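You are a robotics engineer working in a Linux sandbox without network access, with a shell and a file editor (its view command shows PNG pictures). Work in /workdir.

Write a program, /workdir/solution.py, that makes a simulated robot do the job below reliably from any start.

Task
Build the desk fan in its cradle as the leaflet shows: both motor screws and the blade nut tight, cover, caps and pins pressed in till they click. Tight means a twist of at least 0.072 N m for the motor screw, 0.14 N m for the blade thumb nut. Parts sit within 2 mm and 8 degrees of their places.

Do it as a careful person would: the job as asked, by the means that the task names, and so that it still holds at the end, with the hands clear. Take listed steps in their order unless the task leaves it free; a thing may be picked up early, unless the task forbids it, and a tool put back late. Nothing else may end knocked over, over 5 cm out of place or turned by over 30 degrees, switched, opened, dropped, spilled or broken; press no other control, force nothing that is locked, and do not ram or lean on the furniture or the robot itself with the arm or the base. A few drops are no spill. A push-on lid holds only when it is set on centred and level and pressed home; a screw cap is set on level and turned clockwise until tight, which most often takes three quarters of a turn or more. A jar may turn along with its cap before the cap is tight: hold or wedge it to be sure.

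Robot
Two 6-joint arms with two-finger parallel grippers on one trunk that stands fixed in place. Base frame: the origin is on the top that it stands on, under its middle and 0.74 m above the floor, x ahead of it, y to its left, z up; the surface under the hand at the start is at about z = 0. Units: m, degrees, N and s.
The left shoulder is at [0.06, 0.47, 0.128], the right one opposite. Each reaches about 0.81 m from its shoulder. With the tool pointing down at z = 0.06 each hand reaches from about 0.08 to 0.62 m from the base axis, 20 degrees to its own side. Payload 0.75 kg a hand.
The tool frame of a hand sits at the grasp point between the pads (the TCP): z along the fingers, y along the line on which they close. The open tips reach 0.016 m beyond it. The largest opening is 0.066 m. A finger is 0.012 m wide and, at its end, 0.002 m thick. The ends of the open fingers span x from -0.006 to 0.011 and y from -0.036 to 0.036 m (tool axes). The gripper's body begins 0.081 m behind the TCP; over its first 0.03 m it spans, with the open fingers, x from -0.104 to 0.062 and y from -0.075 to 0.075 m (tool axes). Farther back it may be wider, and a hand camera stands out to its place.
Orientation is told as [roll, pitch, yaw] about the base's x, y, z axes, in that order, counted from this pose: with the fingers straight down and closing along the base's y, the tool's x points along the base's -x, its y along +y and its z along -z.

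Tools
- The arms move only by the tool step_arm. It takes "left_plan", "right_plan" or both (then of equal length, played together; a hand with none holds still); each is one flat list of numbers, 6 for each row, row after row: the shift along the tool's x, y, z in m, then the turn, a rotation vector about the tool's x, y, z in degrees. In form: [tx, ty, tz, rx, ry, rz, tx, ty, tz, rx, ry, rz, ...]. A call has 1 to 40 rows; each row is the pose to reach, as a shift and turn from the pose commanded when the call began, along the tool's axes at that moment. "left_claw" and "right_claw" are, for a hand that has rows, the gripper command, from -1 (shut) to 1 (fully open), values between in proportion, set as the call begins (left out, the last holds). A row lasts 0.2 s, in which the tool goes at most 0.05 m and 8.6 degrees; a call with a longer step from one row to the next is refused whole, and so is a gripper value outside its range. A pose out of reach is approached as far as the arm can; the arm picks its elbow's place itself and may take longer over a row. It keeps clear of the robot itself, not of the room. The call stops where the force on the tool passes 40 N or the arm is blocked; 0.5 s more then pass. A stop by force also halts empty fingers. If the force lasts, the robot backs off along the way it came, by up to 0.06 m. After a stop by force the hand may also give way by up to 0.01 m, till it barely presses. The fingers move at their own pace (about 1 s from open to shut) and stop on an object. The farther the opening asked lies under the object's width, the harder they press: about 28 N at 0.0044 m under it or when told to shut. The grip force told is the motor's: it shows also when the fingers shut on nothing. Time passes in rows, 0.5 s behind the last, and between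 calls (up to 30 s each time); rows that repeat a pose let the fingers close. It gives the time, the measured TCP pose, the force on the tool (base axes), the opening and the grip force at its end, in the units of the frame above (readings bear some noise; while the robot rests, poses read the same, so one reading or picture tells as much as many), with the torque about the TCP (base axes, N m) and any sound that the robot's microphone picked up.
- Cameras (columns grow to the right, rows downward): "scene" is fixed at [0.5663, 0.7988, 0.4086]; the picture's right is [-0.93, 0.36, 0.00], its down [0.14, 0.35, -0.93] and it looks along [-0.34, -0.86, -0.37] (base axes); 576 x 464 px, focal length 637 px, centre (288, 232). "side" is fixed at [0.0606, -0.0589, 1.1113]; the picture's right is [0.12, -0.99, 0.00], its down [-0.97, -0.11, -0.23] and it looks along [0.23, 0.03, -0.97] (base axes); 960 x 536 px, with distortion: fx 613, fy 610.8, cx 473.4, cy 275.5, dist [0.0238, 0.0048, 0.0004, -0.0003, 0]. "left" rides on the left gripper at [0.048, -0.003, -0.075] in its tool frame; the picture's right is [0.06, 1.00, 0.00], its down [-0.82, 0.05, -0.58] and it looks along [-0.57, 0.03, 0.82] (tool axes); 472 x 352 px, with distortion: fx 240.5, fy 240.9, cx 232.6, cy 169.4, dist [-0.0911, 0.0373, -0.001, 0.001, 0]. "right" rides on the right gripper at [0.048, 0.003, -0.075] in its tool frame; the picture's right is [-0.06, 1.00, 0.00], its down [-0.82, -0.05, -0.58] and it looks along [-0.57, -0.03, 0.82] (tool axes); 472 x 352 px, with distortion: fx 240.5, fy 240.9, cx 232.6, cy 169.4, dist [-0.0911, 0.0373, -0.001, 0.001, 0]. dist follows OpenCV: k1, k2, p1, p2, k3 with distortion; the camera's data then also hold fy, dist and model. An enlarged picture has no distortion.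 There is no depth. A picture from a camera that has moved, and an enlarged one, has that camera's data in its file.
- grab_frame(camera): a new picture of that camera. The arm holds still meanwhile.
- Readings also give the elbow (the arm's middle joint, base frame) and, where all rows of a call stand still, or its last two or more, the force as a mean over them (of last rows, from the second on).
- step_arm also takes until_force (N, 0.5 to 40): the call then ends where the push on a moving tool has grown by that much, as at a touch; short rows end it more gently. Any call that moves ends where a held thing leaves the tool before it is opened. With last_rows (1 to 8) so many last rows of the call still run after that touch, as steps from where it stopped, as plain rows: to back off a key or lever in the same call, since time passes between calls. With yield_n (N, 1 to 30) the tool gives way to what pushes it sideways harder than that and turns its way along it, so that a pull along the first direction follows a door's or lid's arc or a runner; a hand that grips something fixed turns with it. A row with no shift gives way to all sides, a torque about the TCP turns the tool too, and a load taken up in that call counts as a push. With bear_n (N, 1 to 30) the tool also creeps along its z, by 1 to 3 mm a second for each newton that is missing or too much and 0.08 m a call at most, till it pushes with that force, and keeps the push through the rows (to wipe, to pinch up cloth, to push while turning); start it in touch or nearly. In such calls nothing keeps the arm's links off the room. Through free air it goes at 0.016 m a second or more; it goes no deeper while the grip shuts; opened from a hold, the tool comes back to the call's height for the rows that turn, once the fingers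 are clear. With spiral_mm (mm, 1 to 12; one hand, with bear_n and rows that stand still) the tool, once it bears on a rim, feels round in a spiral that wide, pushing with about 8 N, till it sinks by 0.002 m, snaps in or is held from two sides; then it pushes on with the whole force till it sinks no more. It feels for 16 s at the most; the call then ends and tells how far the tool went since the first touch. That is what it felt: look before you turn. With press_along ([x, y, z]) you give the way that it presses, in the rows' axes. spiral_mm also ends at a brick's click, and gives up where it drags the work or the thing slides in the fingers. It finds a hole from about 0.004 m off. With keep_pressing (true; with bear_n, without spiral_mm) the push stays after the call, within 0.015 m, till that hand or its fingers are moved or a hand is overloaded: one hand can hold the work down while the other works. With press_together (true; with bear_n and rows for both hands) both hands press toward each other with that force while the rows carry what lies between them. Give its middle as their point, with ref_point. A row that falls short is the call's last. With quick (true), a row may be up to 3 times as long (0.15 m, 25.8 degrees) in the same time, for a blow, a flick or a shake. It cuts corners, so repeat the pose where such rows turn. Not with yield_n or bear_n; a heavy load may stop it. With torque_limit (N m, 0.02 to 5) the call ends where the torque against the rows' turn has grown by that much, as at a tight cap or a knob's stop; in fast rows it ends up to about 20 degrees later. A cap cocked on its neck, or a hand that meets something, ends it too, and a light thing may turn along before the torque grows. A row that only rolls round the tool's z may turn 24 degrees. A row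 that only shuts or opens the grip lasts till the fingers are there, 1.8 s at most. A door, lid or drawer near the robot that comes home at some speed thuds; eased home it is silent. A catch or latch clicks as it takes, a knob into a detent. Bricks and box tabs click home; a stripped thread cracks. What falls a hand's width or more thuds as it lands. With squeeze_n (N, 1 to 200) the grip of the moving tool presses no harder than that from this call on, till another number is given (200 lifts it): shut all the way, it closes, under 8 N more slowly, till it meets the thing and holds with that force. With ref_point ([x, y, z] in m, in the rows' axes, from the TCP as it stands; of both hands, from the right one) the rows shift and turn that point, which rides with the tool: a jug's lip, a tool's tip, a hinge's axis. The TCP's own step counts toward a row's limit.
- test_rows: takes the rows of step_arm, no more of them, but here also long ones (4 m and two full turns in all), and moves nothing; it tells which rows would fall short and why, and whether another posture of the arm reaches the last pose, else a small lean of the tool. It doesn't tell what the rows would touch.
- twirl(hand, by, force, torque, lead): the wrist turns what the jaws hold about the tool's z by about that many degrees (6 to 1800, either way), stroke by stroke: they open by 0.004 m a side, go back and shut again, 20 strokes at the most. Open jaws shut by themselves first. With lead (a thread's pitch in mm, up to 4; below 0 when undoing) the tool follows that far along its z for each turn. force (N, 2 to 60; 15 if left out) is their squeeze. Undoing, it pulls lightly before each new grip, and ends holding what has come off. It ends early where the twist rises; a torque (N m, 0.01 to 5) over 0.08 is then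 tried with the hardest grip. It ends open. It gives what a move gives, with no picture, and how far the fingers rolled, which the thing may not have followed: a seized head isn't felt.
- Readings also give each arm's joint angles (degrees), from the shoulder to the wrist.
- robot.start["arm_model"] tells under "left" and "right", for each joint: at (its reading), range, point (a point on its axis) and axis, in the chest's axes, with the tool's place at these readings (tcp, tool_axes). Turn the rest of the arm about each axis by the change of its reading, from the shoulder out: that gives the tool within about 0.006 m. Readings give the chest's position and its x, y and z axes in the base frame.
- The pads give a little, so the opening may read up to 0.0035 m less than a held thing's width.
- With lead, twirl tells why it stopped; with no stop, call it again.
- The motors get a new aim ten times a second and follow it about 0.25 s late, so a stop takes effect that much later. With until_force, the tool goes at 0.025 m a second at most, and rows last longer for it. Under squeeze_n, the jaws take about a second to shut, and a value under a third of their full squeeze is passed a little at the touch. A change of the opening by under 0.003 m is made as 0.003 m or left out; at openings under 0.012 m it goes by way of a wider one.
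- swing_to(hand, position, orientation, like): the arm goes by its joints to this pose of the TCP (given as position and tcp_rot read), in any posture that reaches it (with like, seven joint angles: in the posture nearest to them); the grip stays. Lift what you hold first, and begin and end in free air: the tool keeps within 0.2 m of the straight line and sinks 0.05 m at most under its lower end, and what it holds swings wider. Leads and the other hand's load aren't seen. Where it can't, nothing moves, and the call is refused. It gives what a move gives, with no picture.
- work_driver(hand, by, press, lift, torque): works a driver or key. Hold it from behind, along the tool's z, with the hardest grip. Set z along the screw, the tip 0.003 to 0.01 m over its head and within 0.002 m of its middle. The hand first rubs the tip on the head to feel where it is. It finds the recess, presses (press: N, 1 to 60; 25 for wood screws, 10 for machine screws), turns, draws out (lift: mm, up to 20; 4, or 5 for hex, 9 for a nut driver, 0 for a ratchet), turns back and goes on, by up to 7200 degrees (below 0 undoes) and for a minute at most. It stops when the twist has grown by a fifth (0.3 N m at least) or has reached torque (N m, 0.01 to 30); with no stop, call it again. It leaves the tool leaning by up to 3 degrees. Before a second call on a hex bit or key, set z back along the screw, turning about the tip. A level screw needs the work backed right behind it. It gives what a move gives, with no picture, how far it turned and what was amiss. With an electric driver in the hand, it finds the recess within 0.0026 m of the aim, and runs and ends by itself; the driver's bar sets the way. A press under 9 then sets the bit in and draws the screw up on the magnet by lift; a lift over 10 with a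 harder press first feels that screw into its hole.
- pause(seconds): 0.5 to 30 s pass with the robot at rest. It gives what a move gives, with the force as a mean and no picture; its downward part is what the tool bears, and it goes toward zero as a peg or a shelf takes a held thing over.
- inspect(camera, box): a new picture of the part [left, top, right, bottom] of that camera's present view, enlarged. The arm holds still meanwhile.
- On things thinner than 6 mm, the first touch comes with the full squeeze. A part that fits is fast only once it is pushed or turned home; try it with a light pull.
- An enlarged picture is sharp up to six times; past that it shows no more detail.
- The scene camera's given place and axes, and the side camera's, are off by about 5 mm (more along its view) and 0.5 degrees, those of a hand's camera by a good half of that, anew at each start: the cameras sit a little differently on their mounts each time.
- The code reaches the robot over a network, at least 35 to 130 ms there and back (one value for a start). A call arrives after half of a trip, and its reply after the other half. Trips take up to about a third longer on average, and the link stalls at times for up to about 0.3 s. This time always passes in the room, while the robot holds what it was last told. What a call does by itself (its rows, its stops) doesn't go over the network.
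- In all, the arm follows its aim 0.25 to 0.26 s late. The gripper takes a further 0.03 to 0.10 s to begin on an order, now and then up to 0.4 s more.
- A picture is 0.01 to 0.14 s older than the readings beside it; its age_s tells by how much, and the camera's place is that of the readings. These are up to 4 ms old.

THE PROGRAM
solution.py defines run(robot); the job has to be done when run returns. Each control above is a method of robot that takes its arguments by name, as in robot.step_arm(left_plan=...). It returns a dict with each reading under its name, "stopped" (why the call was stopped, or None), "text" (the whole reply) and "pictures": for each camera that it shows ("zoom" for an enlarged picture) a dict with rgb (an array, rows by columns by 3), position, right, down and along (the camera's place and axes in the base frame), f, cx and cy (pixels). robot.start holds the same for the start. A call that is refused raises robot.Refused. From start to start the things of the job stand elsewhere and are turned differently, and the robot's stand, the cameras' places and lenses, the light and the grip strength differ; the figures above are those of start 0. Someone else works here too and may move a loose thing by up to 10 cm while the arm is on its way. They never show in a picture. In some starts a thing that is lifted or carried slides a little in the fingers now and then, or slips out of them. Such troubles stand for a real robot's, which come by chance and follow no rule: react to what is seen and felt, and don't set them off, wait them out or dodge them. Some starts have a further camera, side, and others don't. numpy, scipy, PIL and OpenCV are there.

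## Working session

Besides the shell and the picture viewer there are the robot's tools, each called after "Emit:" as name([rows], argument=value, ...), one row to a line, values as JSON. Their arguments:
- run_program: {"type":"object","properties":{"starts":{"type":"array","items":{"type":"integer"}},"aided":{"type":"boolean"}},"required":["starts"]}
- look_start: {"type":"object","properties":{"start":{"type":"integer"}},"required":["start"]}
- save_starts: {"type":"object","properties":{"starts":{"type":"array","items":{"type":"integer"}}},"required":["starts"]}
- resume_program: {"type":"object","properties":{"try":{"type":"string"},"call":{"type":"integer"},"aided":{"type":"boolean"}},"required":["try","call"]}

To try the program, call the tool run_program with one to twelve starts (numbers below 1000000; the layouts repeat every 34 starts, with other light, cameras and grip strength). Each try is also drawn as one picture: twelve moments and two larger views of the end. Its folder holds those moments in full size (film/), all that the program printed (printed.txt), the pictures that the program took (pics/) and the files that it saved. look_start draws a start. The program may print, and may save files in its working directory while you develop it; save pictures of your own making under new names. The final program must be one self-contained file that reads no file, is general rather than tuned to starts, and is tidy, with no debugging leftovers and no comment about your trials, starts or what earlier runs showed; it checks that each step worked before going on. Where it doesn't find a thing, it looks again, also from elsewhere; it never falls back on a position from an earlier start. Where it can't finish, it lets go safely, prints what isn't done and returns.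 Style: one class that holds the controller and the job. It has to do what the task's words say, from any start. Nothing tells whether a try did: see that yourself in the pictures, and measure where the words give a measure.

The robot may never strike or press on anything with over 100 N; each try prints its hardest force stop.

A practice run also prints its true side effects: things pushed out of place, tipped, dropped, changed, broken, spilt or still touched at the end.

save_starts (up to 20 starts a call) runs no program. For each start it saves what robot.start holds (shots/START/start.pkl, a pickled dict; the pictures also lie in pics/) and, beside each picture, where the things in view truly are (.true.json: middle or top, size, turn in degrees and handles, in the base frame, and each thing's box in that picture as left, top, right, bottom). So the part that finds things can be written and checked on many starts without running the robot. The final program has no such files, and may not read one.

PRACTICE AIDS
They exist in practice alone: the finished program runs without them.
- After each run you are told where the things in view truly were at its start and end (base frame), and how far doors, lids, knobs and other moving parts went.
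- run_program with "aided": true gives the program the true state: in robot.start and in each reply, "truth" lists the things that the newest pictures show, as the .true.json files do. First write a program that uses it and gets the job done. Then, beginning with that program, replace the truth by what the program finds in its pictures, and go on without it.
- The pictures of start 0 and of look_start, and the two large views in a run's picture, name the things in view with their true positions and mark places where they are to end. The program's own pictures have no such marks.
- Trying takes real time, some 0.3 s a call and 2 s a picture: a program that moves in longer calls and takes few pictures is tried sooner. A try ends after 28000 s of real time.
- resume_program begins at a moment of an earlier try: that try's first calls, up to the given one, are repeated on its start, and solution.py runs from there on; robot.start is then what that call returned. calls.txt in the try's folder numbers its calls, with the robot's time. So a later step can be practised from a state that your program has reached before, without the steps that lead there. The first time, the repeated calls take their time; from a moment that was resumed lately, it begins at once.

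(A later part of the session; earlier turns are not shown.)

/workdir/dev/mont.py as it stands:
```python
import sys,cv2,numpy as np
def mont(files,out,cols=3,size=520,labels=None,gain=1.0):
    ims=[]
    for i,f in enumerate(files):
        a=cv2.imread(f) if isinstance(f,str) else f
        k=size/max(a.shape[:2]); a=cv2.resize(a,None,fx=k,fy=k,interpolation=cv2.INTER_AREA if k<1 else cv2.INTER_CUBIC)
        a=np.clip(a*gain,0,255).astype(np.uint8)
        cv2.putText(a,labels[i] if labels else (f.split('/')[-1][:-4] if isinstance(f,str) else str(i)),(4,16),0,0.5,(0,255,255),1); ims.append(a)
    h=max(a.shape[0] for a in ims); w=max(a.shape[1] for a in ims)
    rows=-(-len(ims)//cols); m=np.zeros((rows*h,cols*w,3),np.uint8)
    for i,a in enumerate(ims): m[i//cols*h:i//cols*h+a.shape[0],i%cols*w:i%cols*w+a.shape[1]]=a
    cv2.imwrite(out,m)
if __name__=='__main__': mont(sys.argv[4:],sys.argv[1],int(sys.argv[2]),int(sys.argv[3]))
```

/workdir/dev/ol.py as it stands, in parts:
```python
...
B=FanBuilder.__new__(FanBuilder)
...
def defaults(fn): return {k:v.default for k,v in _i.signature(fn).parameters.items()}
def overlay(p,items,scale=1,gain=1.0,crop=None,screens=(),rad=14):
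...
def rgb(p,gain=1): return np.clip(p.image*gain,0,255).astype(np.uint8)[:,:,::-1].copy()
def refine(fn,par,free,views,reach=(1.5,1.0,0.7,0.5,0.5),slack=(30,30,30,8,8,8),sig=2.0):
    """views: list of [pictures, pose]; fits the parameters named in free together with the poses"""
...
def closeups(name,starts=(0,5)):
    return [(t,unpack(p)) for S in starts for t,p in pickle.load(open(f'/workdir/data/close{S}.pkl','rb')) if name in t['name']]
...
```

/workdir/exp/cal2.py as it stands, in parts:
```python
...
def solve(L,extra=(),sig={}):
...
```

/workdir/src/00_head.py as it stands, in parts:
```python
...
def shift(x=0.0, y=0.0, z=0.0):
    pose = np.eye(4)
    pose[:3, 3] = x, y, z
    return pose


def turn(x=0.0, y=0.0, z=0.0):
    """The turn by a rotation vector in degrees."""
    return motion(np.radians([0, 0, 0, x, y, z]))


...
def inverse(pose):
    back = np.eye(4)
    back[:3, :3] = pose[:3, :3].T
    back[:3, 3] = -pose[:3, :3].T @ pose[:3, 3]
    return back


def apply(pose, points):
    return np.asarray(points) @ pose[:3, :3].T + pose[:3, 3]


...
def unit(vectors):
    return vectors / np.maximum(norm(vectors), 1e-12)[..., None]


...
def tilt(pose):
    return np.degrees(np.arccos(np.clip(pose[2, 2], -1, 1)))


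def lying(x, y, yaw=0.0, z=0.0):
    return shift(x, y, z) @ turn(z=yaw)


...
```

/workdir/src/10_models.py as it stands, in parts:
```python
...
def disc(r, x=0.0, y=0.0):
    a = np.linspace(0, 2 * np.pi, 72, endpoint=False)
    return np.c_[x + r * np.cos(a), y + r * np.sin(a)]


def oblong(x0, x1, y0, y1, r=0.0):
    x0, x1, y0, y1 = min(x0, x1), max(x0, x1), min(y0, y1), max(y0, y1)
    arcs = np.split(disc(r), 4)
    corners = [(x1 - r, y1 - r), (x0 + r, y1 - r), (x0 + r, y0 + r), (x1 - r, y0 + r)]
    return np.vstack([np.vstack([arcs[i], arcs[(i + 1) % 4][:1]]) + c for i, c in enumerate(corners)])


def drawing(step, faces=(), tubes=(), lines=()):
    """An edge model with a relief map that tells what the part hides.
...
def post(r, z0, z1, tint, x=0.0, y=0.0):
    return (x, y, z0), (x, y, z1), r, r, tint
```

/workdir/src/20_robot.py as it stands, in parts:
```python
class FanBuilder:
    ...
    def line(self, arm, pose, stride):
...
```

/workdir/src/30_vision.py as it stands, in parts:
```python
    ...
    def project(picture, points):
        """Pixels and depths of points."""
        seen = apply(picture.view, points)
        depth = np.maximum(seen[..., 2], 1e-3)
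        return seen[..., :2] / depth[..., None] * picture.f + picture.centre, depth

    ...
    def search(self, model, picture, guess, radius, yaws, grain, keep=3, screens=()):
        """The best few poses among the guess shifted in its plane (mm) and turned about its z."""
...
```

View /workdir/v/a.png

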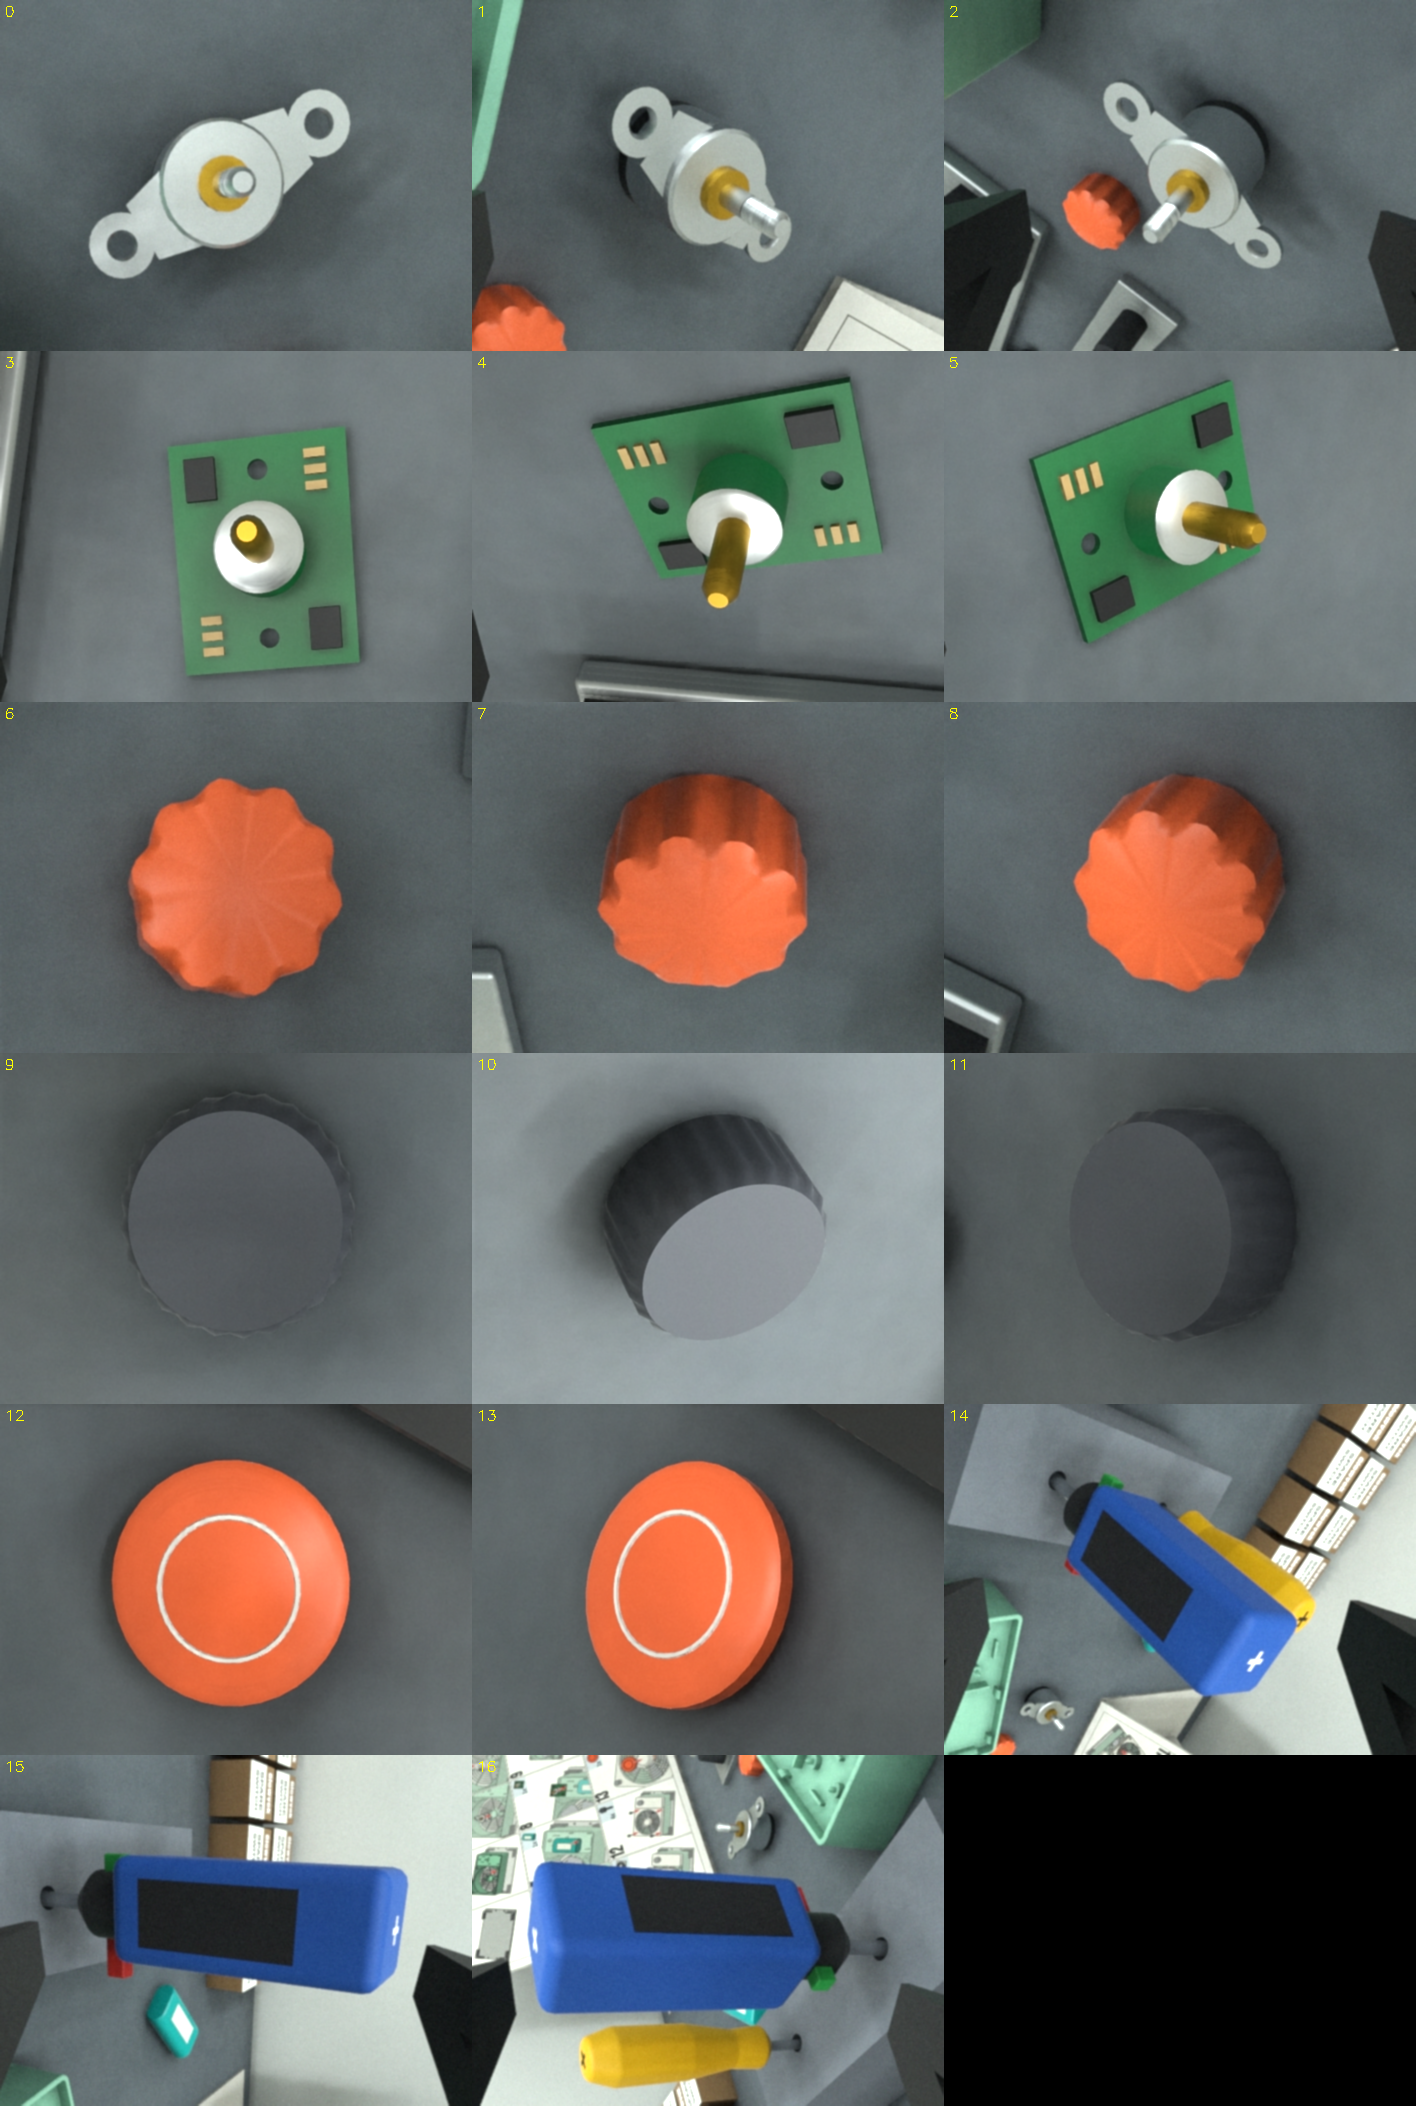

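```bash
cd /workdir; python - <<'E'
import sys; sys.path.insert(0,'/workdir/dev')
from ol import *
g=lambda n,s:[rgb(p,1.4) for t,p in closeups(n,s)]
mont(g('rotor',(0,))+g('cover',(0,))+g('guard',(0,))+g('battery pack',(5,))+g('pin',(0,))[:12:2]+g('pin',(5,))[3:12:3]+g('screw',(0,))[:3],'/workdir/v/a.png',4,440)
E
```

```text
(no output)
```

View /workdir/v/a.png

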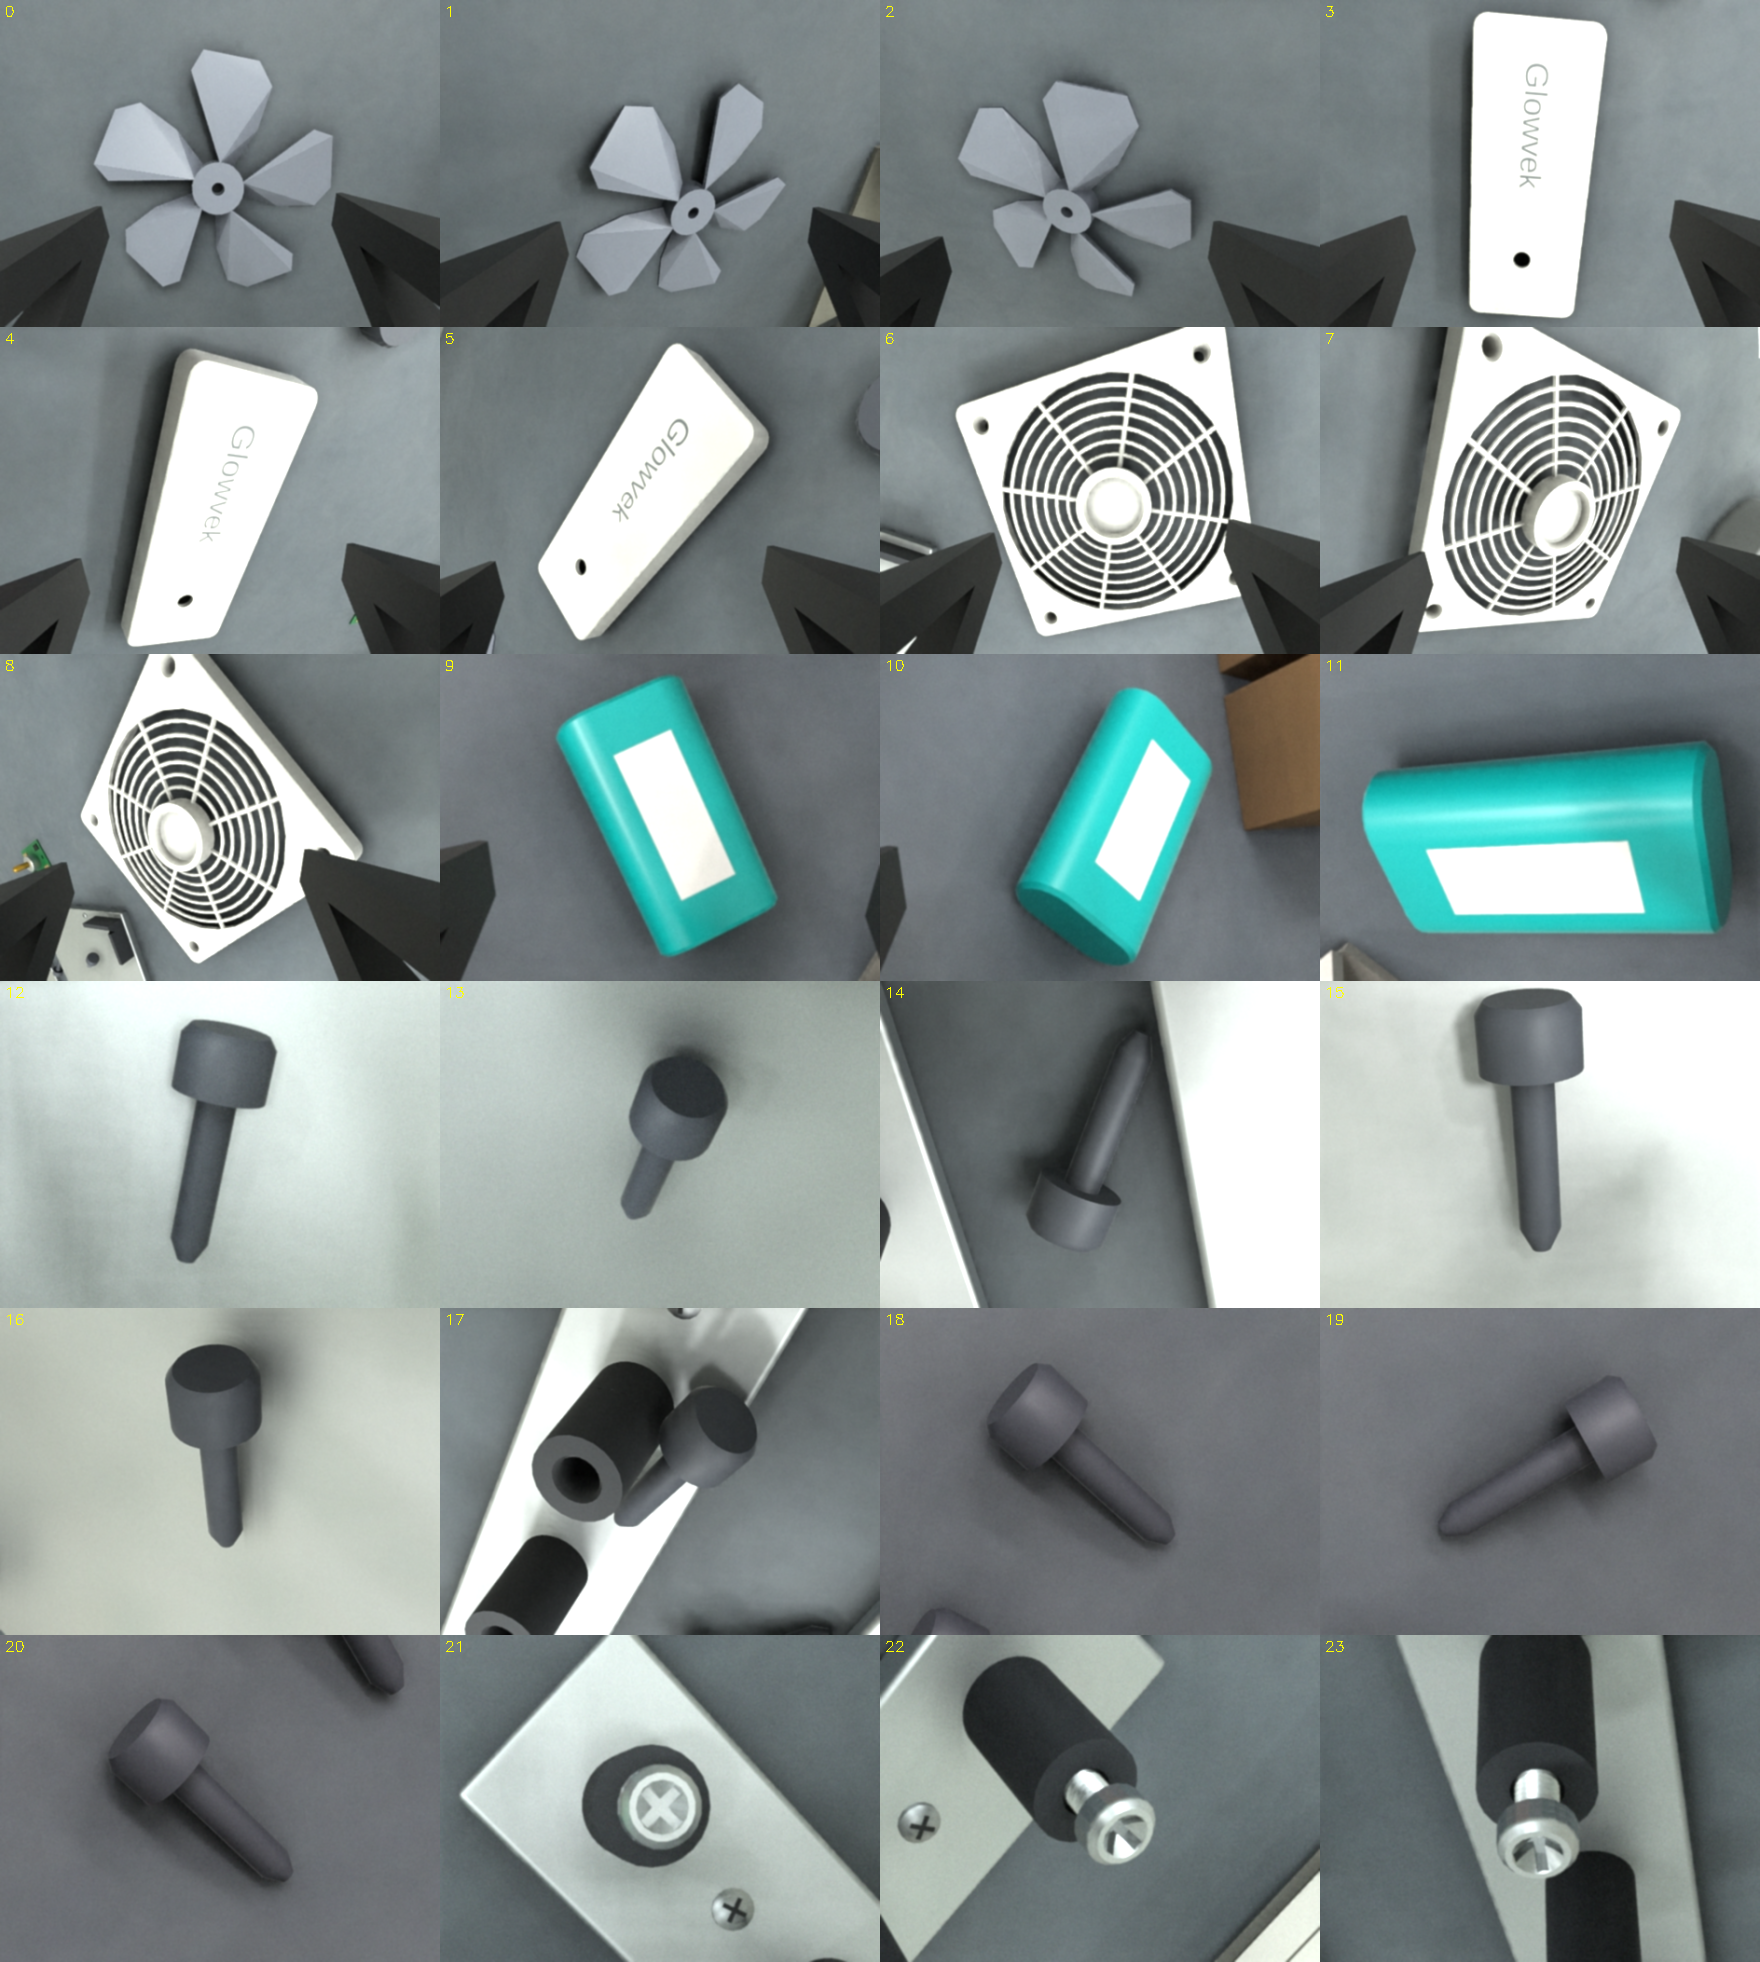

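```bash
cd /workdir; cat >> dev/ol.py <<'E'
def rect(p,X,z,xr,yr,s=0.15,grid=10,gain=1.0):
    xs=np.arange(xr[0],xr[1],s); ys=np.arange(yr[1],yr[0],-s)
    G=np.stack(np.meshgrid(xs,ys),-1); P=np.concatenate([G,np.full(G.shape[:2]+(1,),z)],-1)/1000
    u=B.project(p,apply(X,P))[0].astype(np.float32)
    im=np.clip(cv2.remap(p.image,u,None,cv2.INTER_CUBIC)[:,:,::-1]*gain,0,255).astype(np.uint8).copy(); o=im.copy()
    if grid:
        for x in np.arange(np.ceil(xr[0]/grid)*grid,xr[1],grid):
            i=int(round((x-xr[0])/s)); cv2.line(o,(i,0),(i,len(ys)),(0,0,255),1); [cv2.putText(m,'%g'%x,(i+2,len(ys)-4),0,0.4,(0,255,255)) for m in(im,o)]
        for y in np.arange(np.ceil(yr[0]/grid)*grid,yr[1],grid):
            i=int(round((yr[1]-y)/s)); cv2.line(o,(0,i),(len(xs),i),(0,0,255),1); [cv2.putText(m,'%g'%y,(2,i-2),0,0.4,(0,255,255)) for m in(im,o)]
    return cv2.addWeighted(im,0.75,o,0.25,0)
def ray(p,u):
    C=inverse(p.view); return C[:3,3],unit(C[:3,:3]@np.r_[(np.array(u)-p.centre)/p.f,1])
def tri(*obs):
    A=np.zeros((3,3)); b=np.zeros(3)
    for p,u in obs:
        o,d=ray(p,u); M=np.eye(3)-np.outer(d,d); A+=M; b+=M@o
    return np.linalg.solve(A,b)
def bp(p,u,z):
    o,d=ray(p,u); return o+d*(z-o[2])/d[2]
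E
python - <<'E'
import sys; sys.path.insert(0,'/workdir/dev')
from ol import *
V=[p for t,p in closeups('rotor',(0,))]; k=472/440
c=tri((V[0],np.array([218,188])*k),(V[1],np.array([693-440,212])*k),(V[2],np.array([1067-880,212])*k)); print(c*1000)
H=[p for t,p in closeups('housing',(0,))]; t=closeups('housing',(0,))[0][0]
ims=[rect(p,shift(c[0],c[1]),c[2]*1000,(-66,66),(-66,66),.22,10,1.6) for p in V]
ims+=[rect(p,lying(*t['w'][:2],t['yaw']),36,(-75,75),(-105,45),.25,10,1.2) for p in H]
mont(ims,'/workdir/v/a.png',3,600)
E
```

```text
[ 220.29 -369.6    11.7 ]
```

View /workdir/v/a.png

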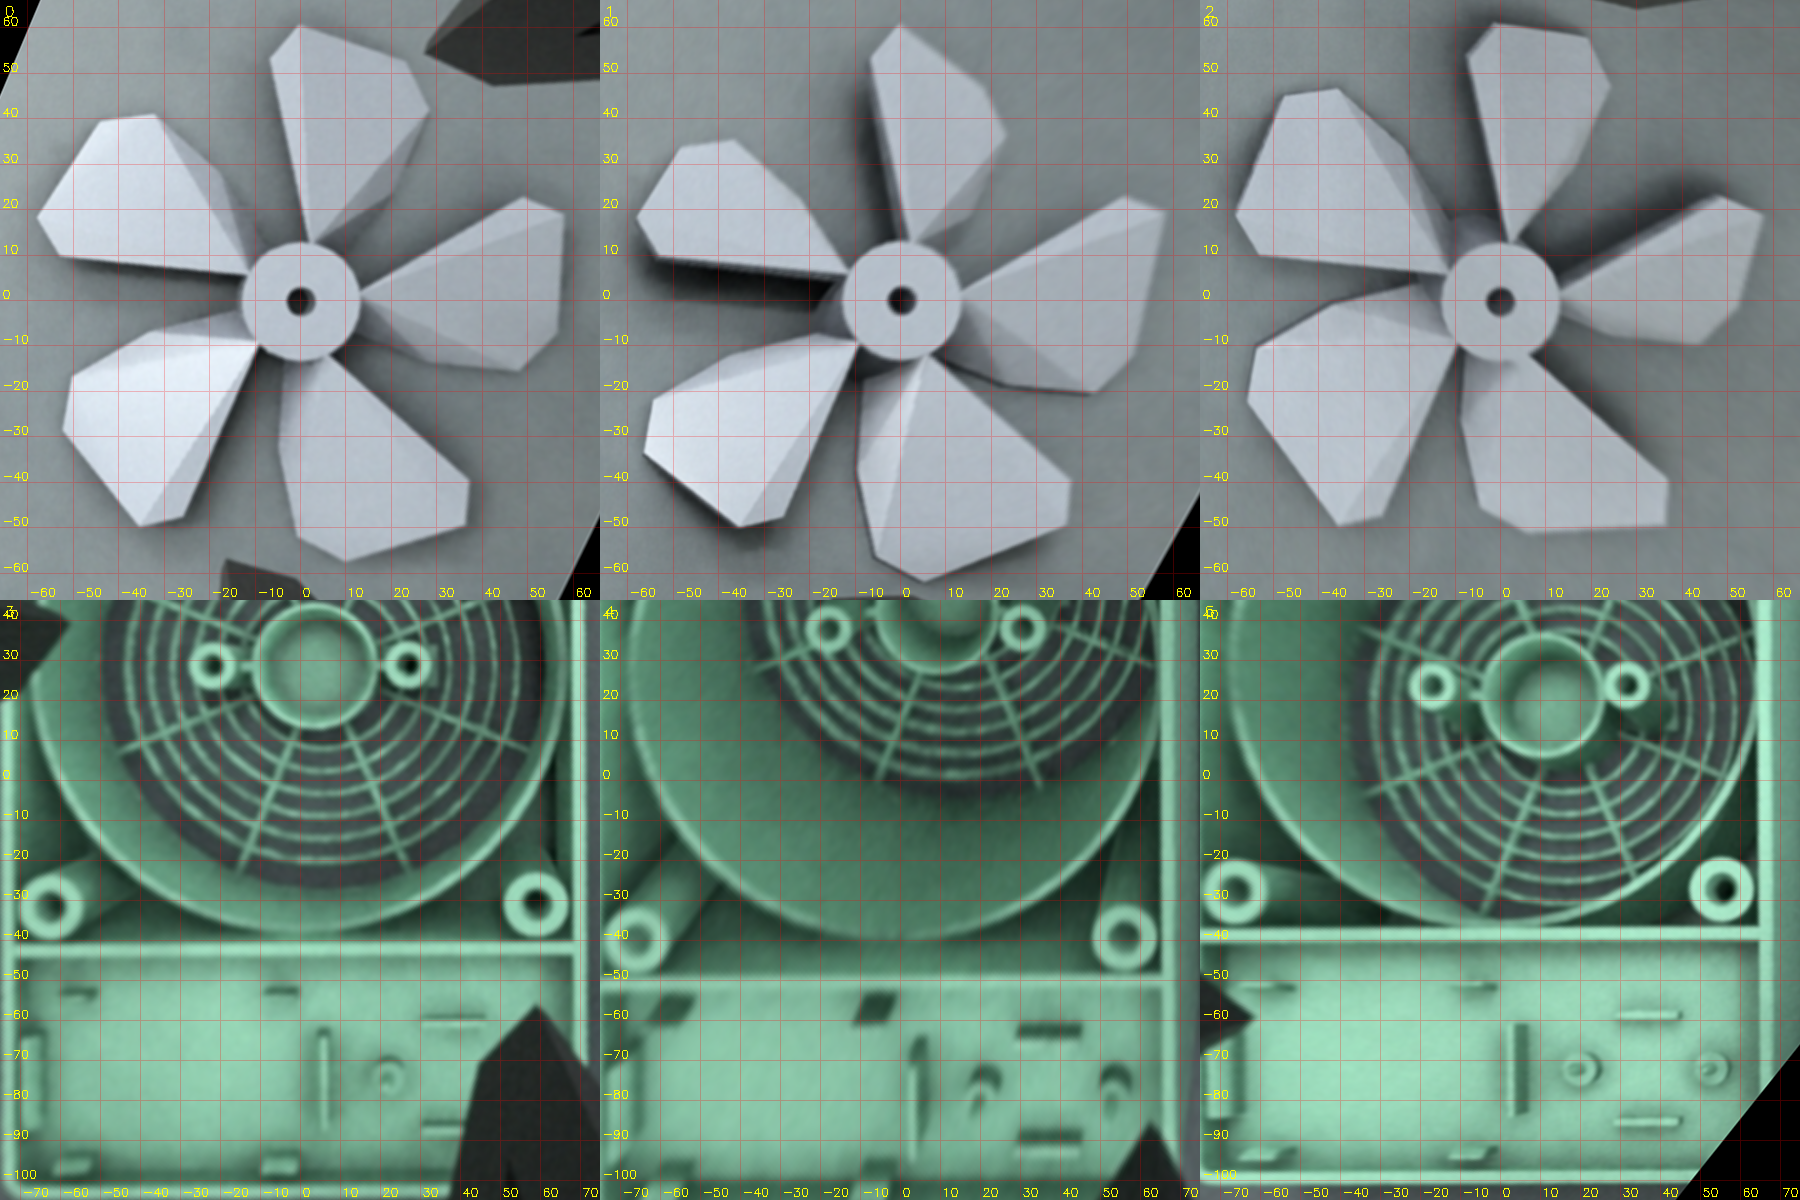

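```bash
cd /workdir; cat > exp/m1.py <<'E'
import sys; sys.path.insert(0,'/workdir/dev')
from ol import *
def ring(points,count): return [np.array(points,float)@turn(z=360*i/count)[:2,:2].T if len(points[0])==2 else apply(turn(z=360*i/count),np.array(points,float)) for i in range(count)]
def housing(ix=67,iy=96,d0=-38,d1=-41,pr=7.5,ph=3.95,pp=58,so=66.4,si=64.3,sz=39,to=17.1,ti=15.7,tz=15,mo=6,mi=3.2,mz=22,mx=26,top=46,bot=0,fy=29):
    f=[(top,LIGHT,oblong(-70,70,-99,99,6),oblong(-ix,ix,d0,iy,1),oblong(-ix,ix,-iy,d1,1)),(bot,GREEN,oblong(-70,70,-99,99,6)),
       (sz,LIGHT,disc(so,0,fy),disc(si,0,fy)),(tz,LIGHT,disc(to,0,fy),disc(ti,0,fy)),(30,None,oblong(-69,69,-98,-39))]
    f+=[(top,LIGHT,disc(pr,x*pp,fy+y*pp),disc(ph,x*pp,fy+y*pp)) for x in(1,-1) for y in(1,-1)]
    f+=[(mz,LIGHT,disc(mo,x*mx,fy),disc(mi,x*mx,fy)) for x in(1,-1)]
    return drawing(1.5,f)
def motor(r=14,ze=25,ro=7,ri=3.3,ex=26,zc=27.5,rc=13.2,rb=5.5,zb=31,rt=2,zt=46,rs=2.8,w0=9,w1=6.6,rr=14):
    a=np.linspace(-2.3,2.3,20); ear=np.c_[ex+ro*np.cos(a),ro*np.sin(a)]
    f=[(zc,ANY,disc(rc)),(zc,None,disc(r)),(zb,BRASS,disc(rb)),(zt,None,disc(rs)),(0,DARK,disc(rr))]; L=[]
    for s in(1,-1):
        f+=[(ze,None,s*np.vstack([(10,-w0),(20,-w1),ear,(20,w1),(10,w0)]),disc(ri,s*ex))]
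        L+=[(LIGHT,*np.c_[s*ear,[ze]*20]),(LIGHT,*np.c_[disc(ri,s*ex)[::-1],[ze]*72]),(LIGHT,(s*12,-s*w0,ze),(s*20,-s*w1,ze)),(LIGHT,(s*20,s*w1,ze),(s*12,s*w0,ze))]
    return drawing(1,f,[post(rs,zb+2,zt-2,ANY)],L)
def rotor(r=13,h=3.2,bx=51.4,by=16.4,cx=59.9,cy=11.8,dx=55.2,dy=-13.8,ex=45.9,ey=-20.2,fx=27.2,fy=-16.4,zl=1,zt=10,ay=.3):
    L=[(LIGHT,*np.c_[disc(h)[::-1],[zt]*72])]; f=[(zt,None,disc(r))]
    for b in ring([(17,-12.3,zl),(fx,fy,zl),(ex,ey,zl),(dx,dy,zl),(cx,cy,zt),(bx,by,zt),(13,ay,zt)],5): L.append((LIGHT,*b[1:]))
    a=np.radians(np.linspace(6,50,8))
    for b in ring(np.c_[r*np.cos(a),r*np.sin(a),[zt]*8],5): L.append((LIGHT,*b))
    for b in ring([(13,-4),(dx-3,0),(cx,cy),(bx,by),(13,ay)],5): f.append((zt-4,None,b))
    return drawing(1.5,f,(),L)
def nut(r=12.1,a=.6,zt=14,rb=12.3,zb=0):
    return drawing(1,[(zt,ORANGE,disc(r)),(zb,ORANGE,disc(rb))],[post(rb,zb,zt,ORANGE)])
def hub(r=19,z1=8,z0=4,wo=11.5,wi=10.7,zw=11):
    return drawing(1.2,[(z1,ORANGE,disc(r)),(z0,ORANGE,disc(r)),(zw,(0,.3,.7),disc(wo),disc(wi))][:2],(),[((0,.3,.7),*np.c_[disc(wo),[zw]*72]),((0,.3,.7),*np.c_[disc(wi)[::-1],[zw]*72])])
def wheel(r=12.5,zt=13,rb=13.7,rt=13):
    return drawing(1,[(zt,ANY,disc(r)),(0,DARK,disc(rb))],[((0,0,0),(0,0,zt-1),rb,rt,DARK)])
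def battery(lx=20,ly=8,zt=18,hx=32.5,r=9,y=9.5):
    return drawing(1.5,[(zt,ROSY,oblong(-lx,lx,-ly,ly)),(zt-.5,None,oblong(-hx,hx,-y,y))],[((-hx+2,s*y,9),(hx-2,s*y,9),r,r,TEAL) for s in(1,-1)])
def board(hx=22,hy=17,zb=1.6,px=15,ph=1.8,rc=7.7,zc=10,rs=3,zt=28,rt=1.7):
    return drawing(1,[(zb,GREEN,oblong(-hx,hx,-hy,hy),disc(ph,px),disc(ph,-px)),(zc,(1,-.5,.5),disc(rc)),(zt,None,disc(rs))],[post(rs,zc+1,zt-3,BRASS)],[(BRASS,*np.c_[disc(rt),[zt]*72])])
def cover(hx=70,hy=28.5,rc=6,zt=19,px=36,py=0,ph=4,z0=6,ry=28.5):
    return drawing(1.5,[(zt,LIGHT,oblong(-hx,hx,-hy,hy,rc),disc(ph,px,py)),(z0,LIGHT,oblong(-hx,hx,-hy,hy,rc))])
def guard(h=70,rc=6,zt=16,p=58,ph=3.9,ro=64,rh=17,zh=28,rs=12,z0=0):
    return drawing(1.5,[(zt,LIGHT,oblong(-h,h,-h,h,rc),disc(ro),*[disc(ph,a*p,b*p) for a in(1,-1) for b in(1,-1)]),(z0,LIGHT,oblong(-h,h,-h,h,rc)),(zt,None,disc(ro+1)),(zh,None,disc(rh))],(),[(LIGHT,*np.c_[disc(rh),[zh]*72])])
def pin(rh=6.5,z1=23,z2=30.5,zt=32,rt=5.2,rs=2.6,zs=4,r0=1.3):
    return drawing(.8,(),[post(rh,z1,z2,DARK),post(rs,zs,z1-1,DARK),((0,0,0),(0,0,zs),r0,rs,DARK)],[(ANY,*np.c_[disc(rt),[zt]*72]),(ANY,*np.c_[disc(rh),[z1]*72])])
NAMES=dict(housing='housing',motor='eared',rotor='rotor',nut='nut',hub='hub',wheel='wheel',battery='battery pack',board='board',cover='cover',guard='guard',pin='pin')
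def groups(n,m):
    out=[]
    for S in(0,5):
        C=closeups(NAMES[n],(S,)); keys=sorted({tuple(t['centre']) for t,p in C})
        for k in keys:
            P=[p for t,p in C if tuple(t['centre'])==k]; t=[t for t,p in C if tuple(t['centre'])==k][0]
            X=lying(*t['w'][:2],t['yaw']); yaws=range(0,72,3) if n=='rotor' else (0,)
            if n=='pin': X=lying(*t['w'][:2],0,t['w'][2]); G=[X@turn(z=y)@turn(y=80)@shift(z=-.016) for y in range(0,360,10)]
            else: G=B.search(m,P[0],X,8,yaws,1.)
            rs=[B.fit(m,P,g,(8,8,3,1,1,5) if n!='pin' else (5,5,5,10,10,.1),3) for g in G]
            if rs:
                r=max(rs,key=lambda r:r.count)
                if r.share>.25: out.append([P,r.pose,r])
    return out
if __name__=='__main__':
    ims=[]
    for n in sys.argv[1:]:
        fn=globals()[n]; par=defaults(fn); V=groups(n,fn()); print(n,end=': ')
        fixed=dict(housing=['top'],motor=['r','zt','rt','ex'],rotor=['zt'],nut=['a','zt'],hub=['zw'],wheel=['zt'],battery=['zt','hx'],board=['zt'],cover=['zt','ry','hx'],guard=['zh','rs','h'],pin=['zt'])[n]
        par=refine(fn,par,[k for k in par if k not in fixed],V,reach=(3,2,1.5,1,.7,.5,.5),slack=(8,8,3,1,1,5) if n!='pin' else (5,5,5,10,10,.1)); m=fn(**par)
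        print('    z',[round(v[1][2,3]*1000,1) for v in V],'tilt',[round(tilt(v[1]),1) for v in V])
        ims+=[overlay(p,[(m,V[0][1])],gain=1.3,crop=12) for p in V[0][0][-2:]]
    mont(ims,'/workdir/v/a.png',5,380)
E
python exp/m1.py housing motor rotor nut hub wheel battery board cover guard pin 2>&1 | sed 's/np.float64//g'
```

```text
housing: ix=66.74(0.02), iy=95.66(0.02), d0=-37.76(0.03), d1=-40.95(0.03), pr=7.57(0.02), ph=3.51(0.04), pp=57.89(0.02), so=66.62(0.02), si=64.15(0.02), sz=38.15(0.03), to=17.32(0.03), ti=15.04(0.03), tz=15.14(0.05), mo=6.13(0.03), mi=2.78(0.05), mz=22.20(0.06), mx=25.98(0.04), bot=0.93(0.06), fy=28.98(0.02) | share [0.97, 0.95]
    z [(0.1), (0.3)] tilt [(0.2), (0.1)]
motor: ze=19.89(0.17), ro=7.24(0.02), ri=3.32(0.02), zc=22.85(0.17), rc=13.16(0.02), rb=5.86(0.03), zb=25.63(0.18), rs=2.97(0.02), w0=9.09(0.05), w1=7.10(0.05), rr=13.99(0.08) | share [0.92, 0.89]
    z [(1.7), (1.3)] tilt [(0.0), (0.2)]
rotor: r=13.04(0.05), h=2.99(0.08), bx=51.21(0.31), by=16.85(0.84), cx=59.88(0.20), cy=11.92(0.99), dx=59.19(0.25), dy=-14.69(0.97), ex=49.18(0.38), ey=-22.21(0.81), fx=27.05(1.95), fy=-17.04(0.67), zl=1.57(0.06), ay=0.56(0.22) | share [0.98]
    z [(1.7)] tilt [(0.2)]
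nut: r=12.88(0.02), rb=12.84(0.02), zb=2.54(0.08) | share [0.53, 0.54]
    z [(-1.7), (-0.8)] tilt [(1.6), (3.0)]
hub: r=19.08(0.01), z1=9.20(0.04), z0=5.81(0.07), wo=11.42(0.02), wi=10.61(0.02) | share [0.96, 0.93]
    z [(0.2), (0.4)] tilt [(0.4), (0.3)]
wheel: r=12.67(0.02), rb=13.96(0.02), rt=13.75(0.05) | share [0.63, 0.5]
    z [(0.6), (0.7)] tilt [(2.6), (2.8)]
battery: lx=20.07(0.05), ly=8.17(0.04), r=9.18(0.24), y=9.15(0.26) | share [0.7]
    z [(2.5)] tilt [(0.7)]
board: hx=22.08(0.02), hy=17.10(0.02), zb=1.51(0.10), px=16.00(0.04), ph=1.87(0.03), rc=8.23(0.02), zc=10.93(0.11), rs=2.87(0.03), rt=1.61(0.05) | share [0.84, 0.79]
    z [(0.8), (0.4)] tilt [(0.1), (0.1)]
cover: hy=28.56(0.02), rc=6.15(0.14), px=38.14(0.10), py=-1.62(0.09), ph=4.17(0.07), z0=5.96(0.08) | share [0.94, 0.81]
    z [(0.2), (-0.1)] tilt [(0.2), (0.9)]
guard: rc=6.21(0.18), zt=15.23(0.09), p=58.29(0.04), ph=4.38(0.04), ro=64.14(0.02), rh=16.32(0.08), z0=1.86(0.10) | share [0.91, 0.75]
    z [(3.6), (3.2)] tilt [(0.3), (0.0)]
pin: rh=6.43(0.01), z1=23.49(0.02), z2=30.50(2.00), rt=5.41(0.02), rs=2.68(0.01), zs=2.57(0.12), r0=1.42(0.06) | share [0.83, 0.81, 0.64, 0.77, 0.79, 0.69, 0.64, 0.58]
    z [(10.8), (10.5), (2.0), (9.5), (10.7), (2.9), (3.2), (2.8)] tilt [(80.6), (80.4), (80.2), (81.5), (80.9), (81.2), (81.5), (80.0)]
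```

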